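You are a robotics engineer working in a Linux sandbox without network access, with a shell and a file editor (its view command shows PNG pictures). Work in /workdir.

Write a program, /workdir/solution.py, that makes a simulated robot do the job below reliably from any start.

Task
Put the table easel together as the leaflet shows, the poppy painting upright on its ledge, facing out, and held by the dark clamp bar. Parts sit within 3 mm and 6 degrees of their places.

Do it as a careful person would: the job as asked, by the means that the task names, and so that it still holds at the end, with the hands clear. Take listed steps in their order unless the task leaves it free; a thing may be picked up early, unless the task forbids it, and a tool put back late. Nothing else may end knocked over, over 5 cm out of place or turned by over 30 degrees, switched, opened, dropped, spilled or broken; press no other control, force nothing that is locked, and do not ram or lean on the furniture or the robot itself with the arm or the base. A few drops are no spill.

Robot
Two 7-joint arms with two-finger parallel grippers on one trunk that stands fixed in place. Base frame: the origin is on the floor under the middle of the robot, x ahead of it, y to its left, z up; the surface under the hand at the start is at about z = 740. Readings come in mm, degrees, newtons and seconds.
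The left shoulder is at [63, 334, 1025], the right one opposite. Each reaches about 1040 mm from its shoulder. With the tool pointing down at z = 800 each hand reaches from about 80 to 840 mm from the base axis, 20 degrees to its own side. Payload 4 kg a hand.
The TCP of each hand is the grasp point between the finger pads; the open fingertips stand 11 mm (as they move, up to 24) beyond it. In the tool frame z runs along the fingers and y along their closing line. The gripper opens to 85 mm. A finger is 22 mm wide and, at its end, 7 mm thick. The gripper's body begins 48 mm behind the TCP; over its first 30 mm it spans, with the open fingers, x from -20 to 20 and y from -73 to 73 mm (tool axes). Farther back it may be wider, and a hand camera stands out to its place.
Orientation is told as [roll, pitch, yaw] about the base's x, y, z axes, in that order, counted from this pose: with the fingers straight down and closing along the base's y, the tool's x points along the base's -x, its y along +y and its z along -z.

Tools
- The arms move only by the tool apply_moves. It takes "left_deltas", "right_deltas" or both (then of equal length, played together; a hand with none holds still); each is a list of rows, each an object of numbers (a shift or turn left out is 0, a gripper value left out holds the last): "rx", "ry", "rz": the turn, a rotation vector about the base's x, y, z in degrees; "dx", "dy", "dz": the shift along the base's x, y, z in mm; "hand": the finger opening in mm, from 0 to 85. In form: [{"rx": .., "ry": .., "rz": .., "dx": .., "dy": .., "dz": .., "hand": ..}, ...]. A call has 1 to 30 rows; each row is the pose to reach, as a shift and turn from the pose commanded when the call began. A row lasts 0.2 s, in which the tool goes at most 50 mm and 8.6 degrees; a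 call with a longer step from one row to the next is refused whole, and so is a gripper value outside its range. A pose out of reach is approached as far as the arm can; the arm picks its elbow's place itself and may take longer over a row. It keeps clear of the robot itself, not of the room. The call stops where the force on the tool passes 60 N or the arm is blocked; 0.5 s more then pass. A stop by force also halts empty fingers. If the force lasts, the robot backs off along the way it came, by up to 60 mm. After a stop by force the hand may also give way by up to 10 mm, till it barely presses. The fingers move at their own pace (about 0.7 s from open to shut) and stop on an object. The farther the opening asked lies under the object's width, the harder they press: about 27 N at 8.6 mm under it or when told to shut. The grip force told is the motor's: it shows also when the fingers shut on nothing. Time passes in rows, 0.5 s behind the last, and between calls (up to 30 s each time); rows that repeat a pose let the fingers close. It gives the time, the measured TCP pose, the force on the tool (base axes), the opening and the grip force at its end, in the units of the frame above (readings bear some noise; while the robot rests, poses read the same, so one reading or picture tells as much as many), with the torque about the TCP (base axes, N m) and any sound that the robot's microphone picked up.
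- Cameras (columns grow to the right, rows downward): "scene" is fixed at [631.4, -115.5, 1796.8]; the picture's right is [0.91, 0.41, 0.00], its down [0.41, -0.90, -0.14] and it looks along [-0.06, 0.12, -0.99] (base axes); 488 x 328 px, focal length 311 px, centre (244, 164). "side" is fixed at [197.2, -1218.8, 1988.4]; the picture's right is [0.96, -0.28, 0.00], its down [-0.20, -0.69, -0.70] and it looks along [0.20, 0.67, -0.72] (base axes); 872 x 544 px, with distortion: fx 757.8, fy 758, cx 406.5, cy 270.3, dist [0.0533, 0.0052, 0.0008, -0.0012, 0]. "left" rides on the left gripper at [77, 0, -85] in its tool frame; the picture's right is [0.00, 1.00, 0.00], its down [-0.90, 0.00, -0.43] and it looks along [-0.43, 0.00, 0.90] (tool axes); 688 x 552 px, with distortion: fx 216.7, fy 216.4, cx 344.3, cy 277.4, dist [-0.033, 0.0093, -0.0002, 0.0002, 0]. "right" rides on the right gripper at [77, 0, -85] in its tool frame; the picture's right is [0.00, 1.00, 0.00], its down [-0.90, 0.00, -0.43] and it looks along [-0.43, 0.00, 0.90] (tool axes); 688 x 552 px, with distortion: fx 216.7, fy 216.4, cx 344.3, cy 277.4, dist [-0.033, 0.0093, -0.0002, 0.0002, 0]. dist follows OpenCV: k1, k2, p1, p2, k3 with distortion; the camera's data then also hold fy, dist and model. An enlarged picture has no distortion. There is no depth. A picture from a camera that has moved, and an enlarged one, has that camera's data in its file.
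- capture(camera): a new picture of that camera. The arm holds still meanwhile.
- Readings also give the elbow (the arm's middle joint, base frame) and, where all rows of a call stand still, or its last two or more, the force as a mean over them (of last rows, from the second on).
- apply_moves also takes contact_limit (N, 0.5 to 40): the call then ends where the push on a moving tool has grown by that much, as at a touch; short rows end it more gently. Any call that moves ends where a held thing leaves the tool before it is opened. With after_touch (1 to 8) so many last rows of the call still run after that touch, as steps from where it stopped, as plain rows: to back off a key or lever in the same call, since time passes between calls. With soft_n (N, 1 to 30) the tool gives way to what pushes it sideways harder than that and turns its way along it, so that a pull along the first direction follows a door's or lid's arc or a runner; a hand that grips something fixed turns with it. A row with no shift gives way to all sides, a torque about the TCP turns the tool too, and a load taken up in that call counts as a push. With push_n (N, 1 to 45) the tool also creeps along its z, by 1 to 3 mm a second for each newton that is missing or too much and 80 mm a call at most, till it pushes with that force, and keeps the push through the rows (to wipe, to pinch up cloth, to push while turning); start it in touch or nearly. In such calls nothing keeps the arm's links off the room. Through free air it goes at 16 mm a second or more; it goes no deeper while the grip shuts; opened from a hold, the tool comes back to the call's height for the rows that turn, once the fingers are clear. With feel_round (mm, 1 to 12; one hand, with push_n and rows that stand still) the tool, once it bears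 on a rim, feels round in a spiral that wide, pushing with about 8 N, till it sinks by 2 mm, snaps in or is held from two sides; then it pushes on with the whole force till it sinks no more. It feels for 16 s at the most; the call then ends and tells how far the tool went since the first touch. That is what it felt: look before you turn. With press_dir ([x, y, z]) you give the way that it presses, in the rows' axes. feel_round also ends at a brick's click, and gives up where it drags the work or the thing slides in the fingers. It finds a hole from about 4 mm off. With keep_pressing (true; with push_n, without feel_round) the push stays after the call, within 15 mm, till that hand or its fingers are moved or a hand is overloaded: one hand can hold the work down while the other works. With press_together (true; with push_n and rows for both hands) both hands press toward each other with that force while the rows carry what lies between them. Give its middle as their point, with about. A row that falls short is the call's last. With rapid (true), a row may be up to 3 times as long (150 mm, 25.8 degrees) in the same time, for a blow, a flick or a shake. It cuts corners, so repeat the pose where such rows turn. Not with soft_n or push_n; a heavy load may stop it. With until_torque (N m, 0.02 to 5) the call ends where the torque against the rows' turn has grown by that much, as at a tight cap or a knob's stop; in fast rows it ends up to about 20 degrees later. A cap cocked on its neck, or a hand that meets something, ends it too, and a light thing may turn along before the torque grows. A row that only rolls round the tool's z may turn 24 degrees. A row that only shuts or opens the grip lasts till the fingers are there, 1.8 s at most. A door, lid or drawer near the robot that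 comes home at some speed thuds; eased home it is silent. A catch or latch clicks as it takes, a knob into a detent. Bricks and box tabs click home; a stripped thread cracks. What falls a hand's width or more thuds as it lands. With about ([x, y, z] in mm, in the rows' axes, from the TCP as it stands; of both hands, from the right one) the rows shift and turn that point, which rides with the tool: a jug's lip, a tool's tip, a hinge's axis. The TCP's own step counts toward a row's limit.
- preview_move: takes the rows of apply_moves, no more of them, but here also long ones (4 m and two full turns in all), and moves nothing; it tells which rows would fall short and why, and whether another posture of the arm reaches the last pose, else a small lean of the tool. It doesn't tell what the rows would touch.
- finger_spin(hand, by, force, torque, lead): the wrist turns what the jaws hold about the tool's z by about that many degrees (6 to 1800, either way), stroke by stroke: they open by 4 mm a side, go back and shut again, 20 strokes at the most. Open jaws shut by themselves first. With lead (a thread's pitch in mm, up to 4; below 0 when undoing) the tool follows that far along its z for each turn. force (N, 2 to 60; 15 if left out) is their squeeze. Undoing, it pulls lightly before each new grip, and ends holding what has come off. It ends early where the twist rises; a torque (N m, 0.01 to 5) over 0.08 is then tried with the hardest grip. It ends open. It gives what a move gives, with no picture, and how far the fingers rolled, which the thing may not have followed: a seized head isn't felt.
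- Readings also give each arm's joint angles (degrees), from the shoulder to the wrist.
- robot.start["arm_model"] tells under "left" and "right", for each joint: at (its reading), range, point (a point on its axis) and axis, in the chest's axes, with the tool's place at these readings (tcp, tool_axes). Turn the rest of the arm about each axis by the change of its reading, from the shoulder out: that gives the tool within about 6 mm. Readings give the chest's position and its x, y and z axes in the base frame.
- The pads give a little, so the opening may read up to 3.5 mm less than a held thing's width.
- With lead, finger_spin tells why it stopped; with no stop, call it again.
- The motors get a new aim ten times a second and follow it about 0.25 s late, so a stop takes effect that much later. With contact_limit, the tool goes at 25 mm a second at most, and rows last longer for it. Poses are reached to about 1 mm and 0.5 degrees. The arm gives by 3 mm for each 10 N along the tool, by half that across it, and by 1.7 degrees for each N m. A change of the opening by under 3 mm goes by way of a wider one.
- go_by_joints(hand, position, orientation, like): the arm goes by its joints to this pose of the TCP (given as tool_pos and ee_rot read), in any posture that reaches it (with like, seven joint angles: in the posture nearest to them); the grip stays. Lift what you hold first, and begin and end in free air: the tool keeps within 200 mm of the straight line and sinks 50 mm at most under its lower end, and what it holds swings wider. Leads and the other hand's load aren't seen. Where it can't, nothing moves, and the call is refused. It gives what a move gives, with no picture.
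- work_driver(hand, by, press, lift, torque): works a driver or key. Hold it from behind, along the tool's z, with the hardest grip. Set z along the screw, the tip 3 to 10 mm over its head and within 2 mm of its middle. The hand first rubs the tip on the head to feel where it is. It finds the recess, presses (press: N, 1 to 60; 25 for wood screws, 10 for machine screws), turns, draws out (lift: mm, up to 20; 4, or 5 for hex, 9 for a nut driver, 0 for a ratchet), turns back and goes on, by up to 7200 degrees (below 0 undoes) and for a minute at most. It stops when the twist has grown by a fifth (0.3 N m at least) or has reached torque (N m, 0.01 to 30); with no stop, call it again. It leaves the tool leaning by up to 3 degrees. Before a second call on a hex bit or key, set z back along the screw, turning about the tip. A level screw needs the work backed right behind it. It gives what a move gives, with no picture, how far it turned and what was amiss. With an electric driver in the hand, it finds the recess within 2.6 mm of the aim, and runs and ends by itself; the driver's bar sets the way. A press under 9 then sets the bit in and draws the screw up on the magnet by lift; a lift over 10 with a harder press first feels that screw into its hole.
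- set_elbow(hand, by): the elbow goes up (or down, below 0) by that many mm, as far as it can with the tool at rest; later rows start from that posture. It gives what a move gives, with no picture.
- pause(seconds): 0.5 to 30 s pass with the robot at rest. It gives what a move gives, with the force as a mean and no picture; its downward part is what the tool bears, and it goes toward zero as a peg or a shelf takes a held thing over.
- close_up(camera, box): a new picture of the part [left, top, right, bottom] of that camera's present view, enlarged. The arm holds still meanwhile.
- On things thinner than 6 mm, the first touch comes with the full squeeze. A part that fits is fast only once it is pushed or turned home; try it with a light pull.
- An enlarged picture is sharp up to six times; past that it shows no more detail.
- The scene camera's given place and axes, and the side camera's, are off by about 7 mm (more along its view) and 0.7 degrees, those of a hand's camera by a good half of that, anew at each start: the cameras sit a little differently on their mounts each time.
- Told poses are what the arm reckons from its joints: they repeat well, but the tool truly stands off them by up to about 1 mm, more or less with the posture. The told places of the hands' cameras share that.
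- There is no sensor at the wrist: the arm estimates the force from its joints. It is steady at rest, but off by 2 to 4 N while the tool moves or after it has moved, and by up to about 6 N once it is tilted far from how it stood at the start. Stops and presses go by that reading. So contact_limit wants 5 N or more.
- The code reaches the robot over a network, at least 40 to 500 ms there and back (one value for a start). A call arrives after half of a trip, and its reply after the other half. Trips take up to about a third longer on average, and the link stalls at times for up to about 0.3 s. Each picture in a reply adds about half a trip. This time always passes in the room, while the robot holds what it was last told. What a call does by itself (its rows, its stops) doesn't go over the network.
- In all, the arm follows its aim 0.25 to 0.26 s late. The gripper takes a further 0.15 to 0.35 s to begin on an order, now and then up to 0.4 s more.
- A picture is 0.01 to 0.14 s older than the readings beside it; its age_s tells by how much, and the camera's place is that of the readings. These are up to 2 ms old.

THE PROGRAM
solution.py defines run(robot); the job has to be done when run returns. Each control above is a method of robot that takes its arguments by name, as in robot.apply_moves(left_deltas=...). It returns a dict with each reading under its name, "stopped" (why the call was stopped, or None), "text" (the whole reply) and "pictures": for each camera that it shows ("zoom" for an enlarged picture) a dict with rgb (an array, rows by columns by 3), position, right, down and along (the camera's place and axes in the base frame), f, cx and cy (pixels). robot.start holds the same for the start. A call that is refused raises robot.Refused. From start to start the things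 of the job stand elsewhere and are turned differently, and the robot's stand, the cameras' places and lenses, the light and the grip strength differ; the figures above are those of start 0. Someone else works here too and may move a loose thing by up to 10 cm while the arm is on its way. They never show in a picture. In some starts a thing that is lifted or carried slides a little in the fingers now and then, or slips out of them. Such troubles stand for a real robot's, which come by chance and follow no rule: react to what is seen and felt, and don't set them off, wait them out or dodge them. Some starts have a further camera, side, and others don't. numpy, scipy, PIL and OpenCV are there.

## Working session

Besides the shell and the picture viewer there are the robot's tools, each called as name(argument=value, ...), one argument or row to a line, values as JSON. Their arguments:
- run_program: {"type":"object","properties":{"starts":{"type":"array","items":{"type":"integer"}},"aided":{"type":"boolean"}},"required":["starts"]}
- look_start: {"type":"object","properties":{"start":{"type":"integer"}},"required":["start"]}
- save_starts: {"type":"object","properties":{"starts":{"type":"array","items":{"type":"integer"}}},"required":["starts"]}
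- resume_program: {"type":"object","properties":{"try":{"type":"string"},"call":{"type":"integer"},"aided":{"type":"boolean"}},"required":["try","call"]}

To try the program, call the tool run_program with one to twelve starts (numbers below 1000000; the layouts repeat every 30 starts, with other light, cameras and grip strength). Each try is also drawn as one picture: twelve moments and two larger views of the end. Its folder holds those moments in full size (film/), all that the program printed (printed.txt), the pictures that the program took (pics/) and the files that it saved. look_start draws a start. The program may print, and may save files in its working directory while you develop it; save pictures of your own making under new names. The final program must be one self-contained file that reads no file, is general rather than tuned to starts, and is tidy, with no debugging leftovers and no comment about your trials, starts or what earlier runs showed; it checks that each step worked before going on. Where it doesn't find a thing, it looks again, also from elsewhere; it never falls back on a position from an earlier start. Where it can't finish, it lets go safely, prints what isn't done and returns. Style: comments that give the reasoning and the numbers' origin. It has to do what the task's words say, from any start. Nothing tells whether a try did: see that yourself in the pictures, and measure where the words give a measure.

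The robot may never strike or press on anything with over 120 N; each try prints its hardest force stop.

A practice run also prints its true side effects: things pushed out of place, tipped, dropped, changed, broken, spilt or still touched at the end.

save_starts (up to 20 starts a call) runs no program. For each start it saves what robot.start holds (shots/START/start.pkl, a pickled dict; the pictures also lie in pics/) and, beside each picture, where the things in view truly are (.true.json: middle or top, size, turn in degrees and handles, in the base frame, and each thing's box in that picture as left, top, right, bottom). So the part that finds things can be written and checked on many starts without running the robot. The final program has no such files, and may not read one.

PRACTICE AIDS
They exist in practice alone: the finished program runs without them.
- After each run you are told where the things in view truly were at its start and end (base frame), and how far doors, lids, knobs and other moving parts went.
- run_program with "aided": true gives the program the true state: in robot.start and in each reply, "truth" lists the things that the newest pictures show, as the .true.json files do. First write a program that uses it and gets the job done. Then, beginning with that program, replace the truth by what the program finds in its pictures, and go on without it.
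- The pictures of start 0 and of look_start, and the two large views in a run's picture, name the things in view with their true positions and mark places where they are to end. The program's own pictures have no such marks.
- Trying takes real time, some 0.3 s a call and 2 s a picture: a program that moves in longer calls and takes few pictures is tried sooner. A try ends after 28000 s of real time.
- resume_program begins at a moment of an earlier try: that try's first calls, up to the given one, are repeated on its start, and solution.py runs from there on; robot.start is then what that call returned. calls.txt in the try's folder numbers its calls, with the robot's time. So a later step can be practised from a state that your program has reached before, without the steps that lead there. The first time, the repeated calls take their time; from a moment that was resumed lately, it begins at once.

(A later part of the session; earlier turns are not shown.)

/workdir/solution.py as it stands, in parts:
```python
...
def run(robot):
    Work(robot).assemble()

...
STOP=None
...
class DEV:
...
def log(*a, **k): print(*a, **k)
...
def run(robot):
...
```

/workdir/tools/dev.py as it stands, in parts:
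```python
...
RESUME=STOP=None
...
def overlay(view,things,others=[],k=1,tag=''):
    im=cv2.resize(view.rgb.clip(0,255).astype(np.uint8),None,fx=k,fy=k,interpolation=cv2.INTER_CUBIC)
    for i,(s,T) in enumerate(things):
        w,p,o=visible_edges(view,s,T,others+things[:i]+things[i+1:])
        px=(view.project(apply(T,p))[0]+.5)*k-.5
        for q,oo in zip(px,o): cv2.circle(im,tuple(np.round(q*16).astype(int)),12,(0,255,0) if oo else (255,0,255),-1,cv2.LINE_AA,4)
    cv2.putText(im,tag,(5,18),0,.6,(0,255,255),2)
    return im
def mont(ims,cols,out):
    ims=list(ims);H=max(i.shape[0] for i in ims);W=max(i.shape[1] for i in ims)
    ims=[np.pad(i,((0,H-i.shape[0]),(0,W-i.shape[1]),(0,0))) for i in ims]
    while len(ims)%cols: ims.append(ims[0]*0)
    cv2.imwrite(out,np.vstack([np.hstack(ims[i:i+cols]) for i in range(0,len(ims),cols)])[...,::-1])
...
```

View /workdir/runs/026_start2/film.png

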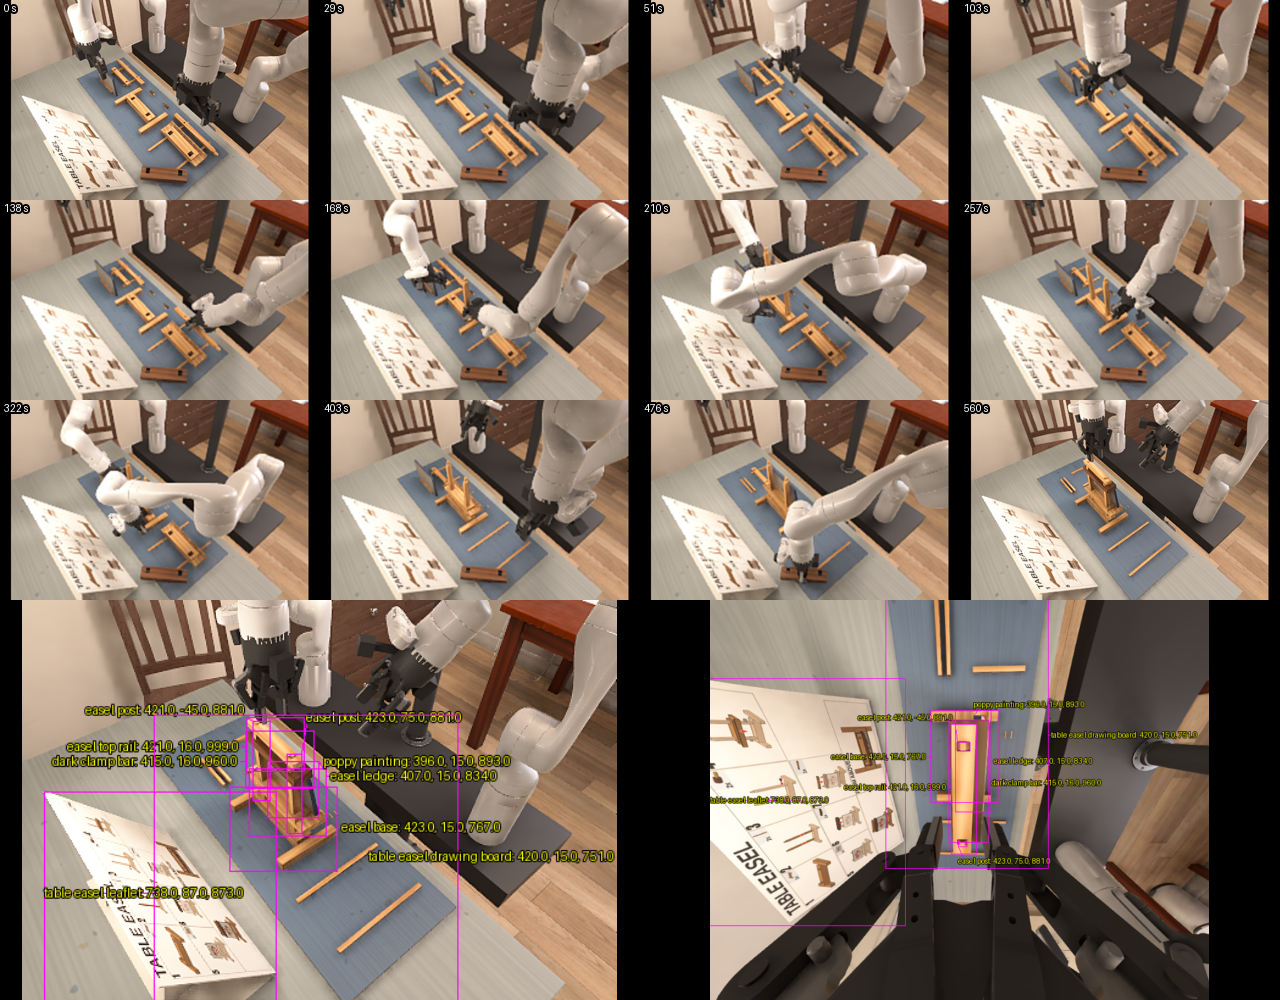

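```bash
cd /workdir && sed -n '/DONE right peg/,$p' runs/026_start2/dev.txt | grep -v '^   #' | grep -v 'moved.*post\|verify post\|verify base' | cut -c1-170 | head -90
```

```text
DONE right peg 190 [ 0.   -0.27 -0.5   3.11  1.07  0.  ]
CHECKPOINT 190 cpu 84
grasp ledge 1 77 5 5 0
   carries 2
pick ledge [392.53 269.64 770.5 ] [ 0.22  0.22 -0.02] (1.0, 400) err [ 0.53 -0.36  0.5 ]
  moved [ 1.08  0.57 -0.64 -0.14 -0.3   0.68] ledge [ 408.27   15.22 1053.62] [ 0.06 -0.12  0.31] (0.81, 578) err [ 0.27 -0.78  0.62]
  rel [  0.37   0.33 218.42   0.06  -0.12   0.8 ]
  moved [-0.18  0.14 -0.1   0.08 -0.06 -0.1 ] ledge [ 407.6    14.6  1030.14] [ 0.24  0.2  -1.13] (0.9, 872) err [ 0.6  -0.4   0.14]
  rel [ -0.43  -0.69 194.84   0.25   0.2   -0.63]
  peck 0 [0. 0. 0.] [-0.03  0.31 -4.67 -0.16  0.11 -0.21]
  peck 0 [0. 0. 0.] [ 0.52 -0.53 -4.3   0.04  0.11  0.25]
  moved [-0.2   0.24  0.07  0.1  -0.59  0.  ] ledge [408.4   14.27 835.26] [ 0.04 -1.23 -0.32] (0.96, 675) err [0.4  0.27 0.26]
  rel [ 0.29 -0.71  0.34  0.03 -1.23 -0.08]
verify ledge [407.11  14.21 834.48] [ 0.05 -2.69 -0.65] (0.95, 690) err [ 0.11 -0.79  0.48]
DONE ledge 224 [-0.71 -0.37 -0.01  0.02 -2.7  -1.37]
CHECKPOINT 224 cpu 89
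grasp painting 4 24 5 5 0
   carries 2
pick painting [ 464.44 -224.69  808.83] [-0.2  -0.01  0.03] (0.87, 152) err [-0.56  0.31  0.83]
  moved [-1.12  0.41 -0.13 -0.17  0.44  0.2 ] painting [396.59  14.76 938.83] [-0.41  9.44 -0.83] (1.0, 197) err [-0.41 -0.24 -0.17]
  moved [ 0.16  0.11 -0.02 -0.2  -1.85  0.07] ledge [407.39  15.   834.7 ] [-0.19 -1.85 -0.54] (0.97, 694) err [ 0.39 -0.    0.7 ]
  rel [-0.23 -0.78 44.8  -0.26  2.29 -0.27]
  moved [ 1.06  1.07  0.41  0.55 -0.41 -0.22] painting [395.16  15.19 914.83] [ 0.14  6.83 -1.02] (1.0, 220) err [0.16 0.19 0.83]
  moved [-0.02 -0.03 -0.04 -0.07 -0.43  0.01] ledge [407.27  14.98 834.54] [-0.26 -2.28 -0.53] (0.94, 529) err [ 0.27 -0.02  0.54]
  rel [ 1.18  0.23 20.73  0.33  0.11 -0.5 ]
  peck 0 [0. 0. 0.] [ 0.42 -0.55 -4.48  0.03 -0.29  0.01]
  moved [ 0.18 -0.07  0.44 -0.04 -0.03 -0.01] painting [394.01  15.27 894.26] [-0.13  6.7  -0.54] (1.0, 230) err [0.01 0.27 1.26]
  moved [-0.38  0.53 -0.06 -0.01 -0.53  0.05] ledge [406.77  15.5  834.34] [-0.27 -2.81 -0.48] (0.92, 573) err [-0.23  0.5   0.34]
  rel [ 0.66 -0.51  0.54  0.1   0.51 -0.05]
verify painting [394.97  15.09 894.16] [-0.06  7.65 -0.58] (0.96, 242) err [-0.03  0.09  1.16]
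verify ledge [406.86  15.28 834.35] [-0.21 -2.74 -0.45] (0.93, 443) err [-0.14  0.28  0.35]
DONE painting 256 [ 0.53 -0.38  0.52  0.11  1.39 -0.13]
CHECKPOINT 256 cpu 92
grasp clamp bar 12 58 5 5 0
   carries 2
posture change left (np.float64(0.18357126609740834), array([-62.66,  27.72, -80.86,  86.32,  27.34,  89.02,  27.45]))
pick clamp bar [536.21 323.38 763.69] [   2.66    5.44 -134.5 ] (1.0, 268) err [0.21 0.38 0.69]
  moved [-0.59 -0.22 -0.34 -0.47 -0.08  0.1 ] clamp bar [ 416.9    14.49 1047.42] [-0.27 -0.09 -0.6 ] (0.99, 412) err [-0.1  -0.51  0.42]
  rel [ 2.11 -0.8  84.71 -0.27 -0.08  0.05]
  moved [ 0.18  0.15 -0.17 -0.02  0.01 -0.01] clamp bar [ 414.38   15.24 1024.15] [-0.29 -0.07 -0.6 ] (1.0, 440) err [-0.62 -0.76  1.15]
  rel [-0.62 -0.16 61.44 -0.29 -0.07  0.12]
  peck 0 [0. 0. 0.] [ 0.06  0.08 -4.67  0.41  0.02  0.19]
  peck 0 [0. 0. 0.] [ 0.23 -0.25 -4.26 -0.29 -0.07 -0.34]
  moved [-0.05  0.09 -0.38 -0.33  0.34  0.05] clamp bar [414.98  15.19 960.5 ] [-0.22  0.26 -1.06] (1.0, 316) err [-0.02 -0.81  0.5 ]
  rel [-0.02  0.17 -2.26 -0.22  0.26 -0.03]
verify clamp bar [414.49  15.35 960.52] [-0.11  0.92 -0.77] (0.99, 403) err [-0.51 -0.65  0.52]
DONE clamp bar 293 [-0.27  0.36 -2.31 -0.12  0.92  0.01]
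CHECKPOINT 293 cpu 96
grasp top rail 24 38 5 5 0
   carries 2
pick top rail [ 379.67 -234.57  763.74] [-0.19 -1.88  0.02] (1.0, 208) err [-0.33  0.43  0.74]
  moved [-0.3   0.85 -0.35  0.19  0.86 -0.02] top rail [ 423.17   14.76 1046.94] [ 0.28  0.66 -0.82] (0.99, 363) err [-0.83  0.76  0.94]
  rel [ 2.92 -0.97 47.73  0.28  0.66 -0.13]
  moved [-0.12 -0.09 -0.24 -0.04 -0.05 -0.  ] top rail [ 420.58   14.77 1023.4 ] [-0.06  0.21 -0.83] (0.99, 362) err [-0.42  0.77  0.4 ]
  rel [ 0.06 -1.29 24.18 -0.06  0.21  0.12]
  peck 0 [0. 0. 0.] [ 0.04 -0.27 -4.81 -0.07 -0.49  0.12]
  moved [ 0.08 -0.04  0.11 -0.04 -0.2   0.03] top rail [420.75  16.27 999.71] [-0.01 -1.19 -0.8 ] (0.99, 343) err [-0.25  0.27  0.71]
  rel [ 0.19 -0.04  0.49 -0.02 -1.19 -0.07]
verify top rail [420.06  16.25 999.73] [ 0.07 -0.95 -0.75] (0.96, 395) err [-0.94  0.25  0.73]
DONE top rail 324 [-0.05  0.2   0.51  0.07 -0.95 -0.11]
CHECKPOINT 324 cpu 100
cpu 100 real 761
```

```bash
cd /workdir && tail -12 runs/026_start1/dev.txt | cut -c1-220; echo; sed -n '/DONE right post/,$p' runs/026_start3/dev.txt | grep -v '^  File\|^    ' | cut -c1-250 | head -50; cat > tools/replay.py <<'E'
# replay.py runprefix [from=call] [tags...]: replays a logged run offline with the present sources; draws the tagged fits to v/
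import sys
args=sys.argv[1:]
exec(open('/workdir/tools/dev.py').read())
folder=(glob.glob(f'/workdir/runs/{args[0]}') or glob.glob(f'/workdir/runs/{args[0]}*'))[0]
if 'own' in args:
    exec(open(folder+'/solution.py').read()); RESUME=STOP=None
for f in glob.glob('/workdir/v/r_*.png'): os.remove(f)
def draw(tag):
    if not any(tag.startswith(a) or a=='all' for a in args[1:]): return
    views,guesses,others,sightings,H,cams,jit=DEV.last
    ims=[]
    for v,c in zip(views,cams):
        old=v.camera; v.camera=c
        ims.append(overlay(v,[(g.shape,s.pose) for g,s in zip(guesses,sightings)],others,1,f'{DEV.rec.n} {tag}'))
        v.camera=old
    mont(ims,2 if len(ims)!=3 else 3,f'/workdir/v/r_{DEV.rec.n:03d}_{tag}.png')
DEV.draw=draw
LOG=pickle.load(open(folder+'/log.pkl','rb'))
for a in args:
    if a.startswith('from='):
        states=pickle.load(open(folder+'/states.pkl','rb'))
        n=max(k for k in states if k<=int(a[5:])); k=LOG['state']['n'] if LOG['state'] else 0; i=1
        while k<n: k+=not isinstance(LOG['calls'][i][2],str); i+=1
        LOG=dict(calls=[('start',{},states[n]['start'])]+LOG['calls'][i:],state=states[n])
class Off:
    offline=LOG
    class Refused(Exception): pass
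run(Off())
E
python3 tools/replay.py 026_start1 from=999 measure | tail -3; ls v
```

```text
   #194 t=344.5 l apply [492.0, 386.3, 833.9] [-0.1, -19.9, -90.2] F [0.2, -1.5, 0.9] o 77.1 0.1 J [0, 39, 31, 102, -43, 61, -35] 
pick ledge [492.19 269.65 771.38] [ 0.22  0.28 -0.03] (1.0, 400) err [ 0.19 -0.35  1.38]
   #196 t=346.2 l apply [492.5, 381.0, 818.9] [-0.5, -19.6, -90.0] F [-0.7, -2.0, 0.7] o 77.1 0.1 J [0, 41, 30, 102, -44, 59, -34] 
   #197 t=349.0 l apply [492.1, 365.9, 776.9] [-0.5, -19.6, -90.0] F [0.1, -1.8, 1.5] o 77.1 0.1 J [0, 45, 28, 105, -49, 54, -31] {'contact_limit': 10}
   #198 t=350.6 l apply [492.1, 366.0, 777.0] [-0.6, -19.6, -90.0] F [-0.2, -2.3, 2.4] o 63.3 29.4 J [0, 45, 28, 105, -49, 54, -31] 
   #199 t=352.8 l apply [492.5, 365.8, 821.7] [-0.5, -19.3, -90.0] F [0.6, -1.3, -1.4] o 63.3 28.7 J [2, 40, 30, 103, -44, 58, -36] 
   #201 t=358.4 l apply [507.6, 110.6, 1060.2] [-0.2, -19.9, -90.3] F [-0.4, -1.9, 0.6] o 63.3 28.7 J [35, 23, 32, 81, -32, 79, -88] 
   #203 t=362.9 r apply [344.4, 16.6, 1048.1] [-26.8, -0.1, 114.7] F [0.1, -0.5, 0.3] o 85.1 0.0 J [1, 17, -74, 105, -135, -58, 21] 
  moved [ 1.65  3.15 -0.17 -2.33 -1.29  1.26] ledge [ 508.29   18.07 1054.18] [-2.23 -1.11  0.89] (0.51, 664) err [1.29 4.07 5.18]
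The ledge: the ledge isn't to be seen where it should be.
setback with load
cpu 89 real 531

DONE right post 121 [-0.17 -0.5   0.64 -0.16 -0.06  0.34]
CHECKPOINT 121 cpu 93
   #123 t=272.5 r apply [439.1, -405.5, 1088.1] [0.1, -0.1, 135.0] F [-0.3, 1.2, 0.6] o 29.5 0.0 J [-21, 10, -12, 86, 2, 82, -36] 
   #124 t=274.6 r apply [439.2, -405.5, 1087.9] [0.1, -0.1, 135.0] F [-0.6, 0.9, 0.5] o 85.3 0.1 J [-21, 11, -12, 86, 2, 82, -36] 
grasp left peg 2 28 1.9050810938722087 1.497793687012356 0
   carries 2
posture change left (np.float64(0.27198888335204385), array([ -62.12,   37.3 ,  -93.52,   85.67, -142.58,  -95.58,   61.95]))
   #126 t=280.4 l apply [440.0, 404.9, 1087.6] [-0.2, 0.1, 134.9] F [0.0, 0.3, -0.3] o 84.8 0.1 J [21, 11, 41, 88, 172, -82, -114] 
   REFUSED go_by_joints it found no way there; nothing moved
The left peg: it found no way there; nothing moved.
posture change left (np.float64(0.3), array([-48.65,  15.93, -49.57,  85.9 ,  12.13,  83.75,  88.84]))
   REFUSED go_by_joints it found no way there; nothing moved
Traceback (most recent call last):
Refused: it found no way there; nothing moved

During handling of the above exception, another exception occurred:

Traceback (most recent call last):
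Refused: it found no way there; nothing moved
cpu 95 real 418
The ledge: the ledge isn't to be seen where it should be.
setback with load
cpu 4 real 3
a.png
b.png
c.png
r_206_measure.png
```

View /workdir/v/r_206_measure.png

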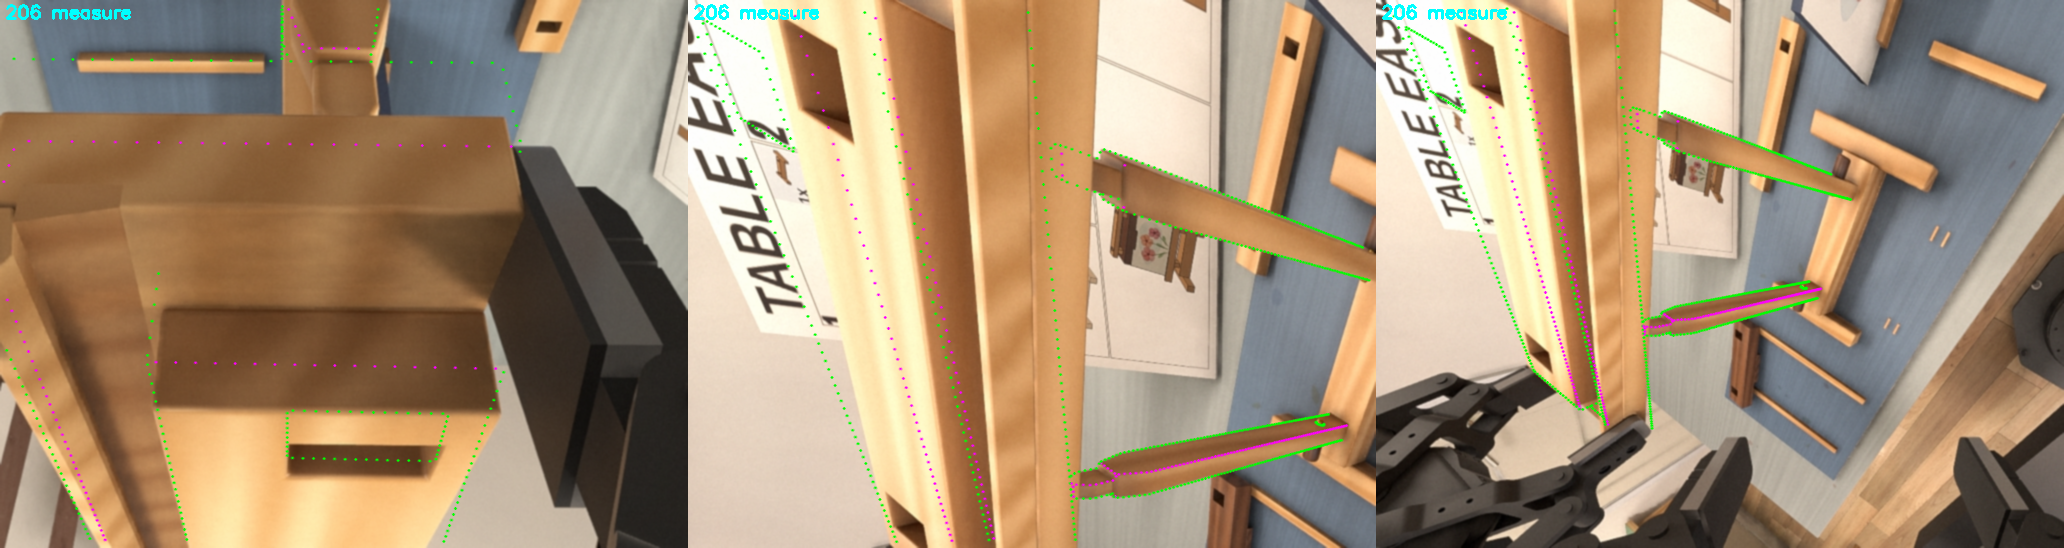

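```bash
cd /workdir && grep -h -B2 -A2 'posture change' runs/026_start[123]/dev.txt | cut -c1-200; grep -h PREVIEW runs/026*/dev.txt | cut -c1-220
```

```text
grasp right peg 2 28 1.9713387821771846 1.4977936870123383 1
   carries 2
posture change right (np.float64(0.2810991840768363), array([ -61.97,   37.32,  -93.46,   85.48, -142.55,  -95.69,   61.97]))
   #153 t=272.7 r apply [440.7, -405.6, 1088.0] [0.0, -0.3, 135.2] F [2.0, -0.4, -0.2] o 31.5 0.0 J [-3, 10, 9, 87, -1, 82, -31] 
   #154 t=274.7 r apply [440.7, -405.6, 1087.9] [0.0, -0.3, 135.2] F [2.0, -0.6, -0.2] o 85.1 0.0 J [-3, 10, 9, 87, -1, 82, -31] 
--
grasp clamp bar 12 58 5 5 0
   carries 2
posture change left (np.float64(0.18357126609740834), array([-62.66,  27.72, -80.86,  86.32,  27.34,  89.02,  27.45]))
   #261 t=458.2 l apply [435.6, 403.5, 1087.7] [0.1, 0.0, -135.0] F [-0.6, 0.1, -0.5] o 85.3 0.2 J [110, -33, 85, 89, 33, 92, -69] 
   #262 t=466.6 l go_by [435.7, 403.5, 1088.1] [0.0, 0.0, 135.0] F [-0.9, 0.9, 0.2] o 85.3 0.2 J [-62, 25, -77, 86, 25, 87, 29] 
--
grasp left post 12 34 1.8317015790753328 5 0
   carries 2
posture change left (np.float64(3.97465385752787), array([ 14.83,  10.83,  32.48,  88.  , 174.16, -82.88, -72.09]))
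   #54 t=146.0 l go_by [440.0, 405.5, 1087.7] [0.1, 0.1, 90.1] F [1.3, 0.6, 0.1] o 85.3 0.1 J [15, 11, 33, 88, 173, -82, -71] 
   #56 t=149.9 l apply [369.1, 176.3, 823.2] [-0.8, 39.6, 89.4] F [0.1, 1.4, -0.6] o 34.0 0.0 J [-3, 35, 6, 132, 109, -46, -15] 
--
grasp left peg 2 28 1.9050810938722087 1.497793687012356 0
   carries 2
posture change left (np.float64(0.27198888335204385), array([ -62.12,   37.3 ,  -93.52,   85.67, -142.58,  -95.58,   61.95]))
   #126 t=280.4 l apply [440.0, 404.9, 1087.6] [-0.2, 0.1, 134.9] F [0.0, 0.3, -0.3] o 84.8 0.1 J [21, 11, 41, 88, 172, -82, -114] 
   REFUSED go_by_joints it found no way there; nothing moved
The left peg: it found no way there; nothing moved.
posture change left (np.float64(0.3), array([-48.65,  15.93, -49.57,  85.9 ,  12.13,  83.75,  88.84]))
   REFUSED go_by_joints it found no way there; nothing moved
Traceback (most recent call last):
```

```bash
cd /workdir && wc -l src/*.py tools/*.py && cat src/a_geom.py src/b_shapes.py
```

```text
   77 src/a_geom.py
  150 src/b_shapes.py
  254 src/c_vision.py
   78 src/d_kin.py
   89 src/dev_rec.py
  123 src/e_hand.py
  162 src/f_bench.py
  157 src/g_survey.py
  168 src/h_steps.py
  237 src/i_work.py
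   78 src/probe_lib.py
   11 tools/build.py
   23 tools/dev.py
   48 tools/meas.py
   10 tools/mont.py
   29 tools/replay.py
    8 tools/show.py
 1702 total
import collections
import functools
import itertools

import cv2
import numpy as np
from scipy.spatial import ConvexHull
from scipy.spatial.transform import Rotation

# ---------------------------------------------------------------------------
# Poses: 4x4 matrices in mm; angles in degrees
# ---------------------------------------------------------------------------


def unit(v):
    v = np.asarray(v, float)
    return v / np.maximum(np.linalg.norm(v, axis=-1, keepdims=True), 1e-12)


def pose(axes=np.eye(3), at=(0, 0, 0)):
    T = np.eye(4)
    T[:3, :3], T[:3, 3] = axes, at
    return T


def shift(x=0.0, y=0.0, z=0.0):
    return pose(at=(x, y, z))


def turn(x=0.0, y=0.0, z=0.0):
    """The turn by a rotation vector."""
    return pose(Rotation.from_rotvec([x, y, z], degrees=True).as_matrix())


def inv(T):
    return pose(T[:3, :3].T, -T[:3, :3].T @ T[:3, 3])


def apply(T, points):
    return np.asarray(points, float) @ T[:3, :3].T + T[:3, 3]


def rotvec(R):
    return Rotation.from_matrix(R).as_rotvec(degrees=True)


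def gap(A, B):
    """Shift and rotation vector (base axes) that lead from pose A to pose B."""
    return np.r_[B[:3, 3] - A[:3, 3], rotvec(B[:3, :3] @ A[:3, :3].T)]


def apart(A, B):
    """Distance and angle between two poses."""
    g = gap(A, B)
    return np.linalg.norm(g[:3]), np.linalg.norm(g[3:])


def moved(A, g):
    """The inverse of gap()."""
    return pose(turn(*g[3:])[:3, :3] @ A[:3, :3], A[:3, 3] + g[:3])


def between(A, B, mm, degrees):
    """Poses from A (left out) to B, in equal steps no longer than given."""
    dist, angle = apart(A, B)
    n = int(max(1, np.ceil(dist / mm), np.ceil(angle / degrees)))
    g = gap(A, B)
    return [moved(A, g * i / n) for i in range(1, n + 1)]


def through(poses, mm, degrees):
    return [T for A, B in zip(poses, poses[1:]) for T in between(A, B, mm, degrees)]


DOWN = pose(np.diag([-1.0, 1.0, -1.0]))  # the tool at roll = pitch = yaw = 0


# ---------------------------------------------------------------------------
# Shapes: unions of convex solids, for fitting pictures and for keeping clear
# ---------------------------------------------------------------------------

# The hand camera on its mount as told (tool frame; its x right, y down, z ahead).
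MOUNT = shift(77, 0, -84.6) @ turn(y=-25.46) @ turn(z=90)


def box(x0, x1, y0, y1, z0, z1):
    return np.array(list(itertools.product((x0, x1), (y0, y1), (z0, z1))), float)


def prism(outline, y0, y1):
    """An (x, z) outline drawn out along y."""
    return np.array([(x, y, z) for x, z in outline for y in (y0, y1)], float)


def circle(radius, x=0.0, z=0.0, sides=16):
    return [(x + radius * np.cos(a), z + radius * np.sin(a)) for a in np.arange(sides) * 2 * np.pi / sides]


class Shape:
    """Solids (each given by its corners), and the rims of holes: (corners, outward normal of the face)."""

    def __init__(self, solids, rims=(), spacing=2.5, rounding=0.0):
        self.solids, self.rims, self.planes = solids, rims, []
        self.corners = np.vstack(solids)
        self.middle = (self.corners.min(0) + self.corners.max(0)) / 2
        self.radius = np.linalg.norm(self.corners - self.middle, axis=1).max()
        edges = []  # two ends, the normals of the two faces, the solid's number, the edge's radius
        for k, (corners, radius) in enumerate(zip(solids, np.broadcast_to(rounding, len(solids)))):
            planes = np.unique(ConvexHull(corners).equations.round(5) + 0.0, axis=0)
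            self.planes.append(planes)
            on = np.abs(corners @ planes[:, :3].T + planes[:, 3]) < 0.02
            for i, j in zip(*np.nonzero(np.triu(on.T.astype(int) @ on == 2, 1))):
                edges.append((*corners[on[:, i] & on[:, j]], planes[i, :3], planes[j, :3], k, radius))
        for corners, normal in rims:
            for a, b in zip(corners, np.roll(corners, 1, 0)):
                edges.append((a, b, normal, unit(corners.mean(0) - (a + b) / 2), -1, 0.0))
        rows = []
        for number, (a, b, n1, n2, k, radius) in enumerate(edges):
            count = max(1, round(np.linalg.norm(b - a) / (spacing if k >= 0 else 1.5)))
            t = (np.arange(count)[:, None] + 0.5) / count
            rows.append(np.c_[a + t * (b - a), np.tile(np.r_[unit(b - a), n1, n2, k, radius, number], (count, 1))])
        rows = np.vstack(rows)
        self.cloud = rows[:, :3]
        # Where two solids meet there is no edge to be seen.
        for k, planes in enumerate(self.planes):
            inside = (rows[:, :3] @ planes[:, :3].T + planes[:, 3]).max(1) < 0.05
            rows = rows[~inside | (rows[:, 12] == k) | (rows[:, 12] < 0)]
        self.points, self.tangents, self.normal1, self.normal2 = (rows[:, i:i + 3] for i in (0, 3, 6, 9))
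        self.is_rim, self.rounding, self.edge = rows[:, 12] < 0, rows[:, 13], rows[:, 14].astype(int)

    def distance(self, points):
        """How far points lie outside (a lower bound; below 0 inside)."""
        return np.min([(planes[:, :3] @ points.T + planes[:, 3:]).max(0) for planes in self.planes], 0)

    def hides(self, points, eye, grown=0.0):
        """Which points it hides from the eye."""
        hidden = np.zeros(len(points), bool)
        for planes in self.planes:
            at_eye = (planes[:, :3] @ eye + planes[:, 3] - grown)[:, None]
            if at_eye.max() < 0:  # the camera's own housing
                continue
            at_point = planes[:, :3] @ points.T + planes[:, 3:] - grown
            slope = at_eye - at_point
            cut = -at_point / np.where(np.abs(slope) < 1e-9, 1e-9, slope)
            enter = np.where(slope <= -1e-9, cut, 0).max(0).clip(0, None)
            leave = np.where(slope > -1e-9, cut, 1).min(0).clip(None, 1)
            hidden |= enter < leave
        return hidden


def clearance(a, A, b, B, far=30.0):
    """The room between shape a at pose A and shape b at pose B; no more than far."""
    room = far
    for one, other, T in ((a, b, inv(B) @ A), (b, a, inv(A) @ B)):
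        low, high = other.corners.min(0) - far, other.corners.max(0) + far
        corners = apply(T, one.corners)
        if (corners.max(0) < low).any() or (corners.min(0) > high).any():
            return far
        points = apply(T, one.cloud)
        points = points[((points > low) & (points < high)).all(1)]
        if len(points):
            room = min(room, other.distance(points).min())
    return room


def mortises(half_x, half_y, *faces):
    """The rims of the two rectangular holes for the posts, on faces given as (z, +1 or -1)."""
    return [(np.array([(i * half_x, y + j * half_y, z) for i, j in ((-1, -1), (1, -1), (1, 1), (-1, 1))]),
             np.array([0.0, 0.0, way])) for y in (-POST_Y, POST_Y) for z, way in faces]


# The kit, as measured in calibrated close-ups. Each part's axes are those of the finished easel:
# x to its back, y to the robot's left, z up. The bars have their origin under the middle between
# their two holes, a post in its foot, a peg where head and shaft meet.
POST_Y = 60.0
HOLE_Z = 62.0  # a post's peg hole, above its foot
BASE = Shape([box(-20, 20, -90, 90, 0, 38), box(-75, 75, 90, 112, 0, 26), box(-75, 75, -112, -90, 0, 26)],
             mortises(10.3, 7.3, (38, 1)), rounding=[0.5, 2, 2])
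POST = Shape([prism([(-10, 0), (10, 0), (10, 225), (6, 240), (-6, 240), (-10, 225)], -7, 7),
              prism([(-6, 240), (6, 240), (6, 251), (2.5, 258), (-2.5, 258), (-6, 251)], -4, 4)],
             [(prism(circle(3.3, z=HOLE_Z), 7 * way, 0)[::2], np.array([0.0, way, 0.0])) for way in (-1, 1)],
             rounding=0.8)
PEG = Shape([np.vstack([prism(circle(7), 0, 16.5), prism(circle(5.5), 18, 0)[::2]]),
             np.vstack([prism(circle(3), -16.7, 0), prism(circle(1.8), -18, 0)[::2]])], spacing=1.2)
LEDGE = Shape([box(-47, 16, -105, 105, 0, 14), box(-28, 16, -80, 80, 14, 28),
               prism([(-47, 14), (-42, 14), (-42, 21), (-44, 25), (-47, 25)], -105, 105)],
              mortises(10.6, 7.6, (28, 1), (0, -1)), rounding=0.5)
CLAMP = Shape([box(-28, 16, -85, 85, 0, 22), box(-28, -24, -30, 30, -7, 0)],
              mortises(10.7, 7.7, (22, 1), (0, -1)), rounding=0.5)
RAIL = Shape([box(-12, 12, -80, 80, 0, 14)], mortises(6.5, 4.5, (14, 1), (0, -1)), rounding=0.5)
PAINTING = Shape([box(-5, 5, -90, 90, 0, 120)])
# The drawing board, from the middle of its top: the plate, four battens, the painting's stand, the pegs' cradles.
BOARD = Shape([box(-150, 150, -400, 400, -8, 0)]
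              + [box(-125, end, y - 5, y + 5, 0, 8) for y, end in ((320, 100), (190, 100), (-190, -15), (-310, -15))]
              + [box(x, x + 7, -300, -180, 0, 14) for x in (32.5, 50.5)]
              + [box(x, x + 3, y, y + 16, 0, 3) for x in (-114, -99) for y in (-68, 52)], spacing=5)
# Only to keep clear of, also from the board's top: the table, and the room behind the board in which
# the leaflet leans back (265 mm high, at 54 degrees).
TABLE = Shape([box(-400, 700, -800, 800, -60, -8)], spacing=200)
LEAFLET = Shape([prism([(160, -8), (352, 257), (480, -8)], -360, 360)], spacing=15)


def fingertip(opening):
    """How far the fingertips stand beyond the TCP: they swing on 57 mm links, from 11 mm when open."""
    return np.sqrt(57.15 ** 2 - (opening / 2 - 4.9) ** 2) - 33


@functools.lru_cache(None)
def hand_shape(opening):
    """The gripper with its camera and wrist, in the tool frame."""
    y, tip = opening / 2, fingertip(opening)
    knuckle = (57 + 0.13 * opening, -61 - 0.2 * opening)

    def link(outline, width):  # a (y, z) outline drawn out along x
        return prism(outline, -width / 2, width / 2)[:, [1, 0, 2]]

    finger = [box(-11, 11, y, y + 7, tip - 38, tip), box(-8, 8, y + 7, y + 12, tip - 40, tip - 7),
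              link([(y + 2, tip - 38), (y + 14, tip - 38), (y + 32, tip - 48), knuckle,
                    (knuckle[0] - 3, knuckle[1] - 8), (30, -86)], 28),
              link([(y + 2, tip - 52), (y + 14, tip - 58), (20, -84), (6, -78)], 39)]
    wrist = prism(circle(40, sides=8), -310, -95)[:, [0, 2, 1]]
    camera = apply(MOUNT, box(-20, 20, -15, 15, -25, 4))
    return Shape(finger + [solid * (1, -1, 1) for solid in finger]
                 + [link([(-16, -48), (16, -48), (38, -76), (38, -95), (-38, -95), (-38, -76)], 32), wrist, camera,
                    box(30, 75, -46, 46, -165, -126), box(30, 75, -8, 8, -126, -98), box(-56, -30, -16, 16, -124, -84)], spacing=5)
```

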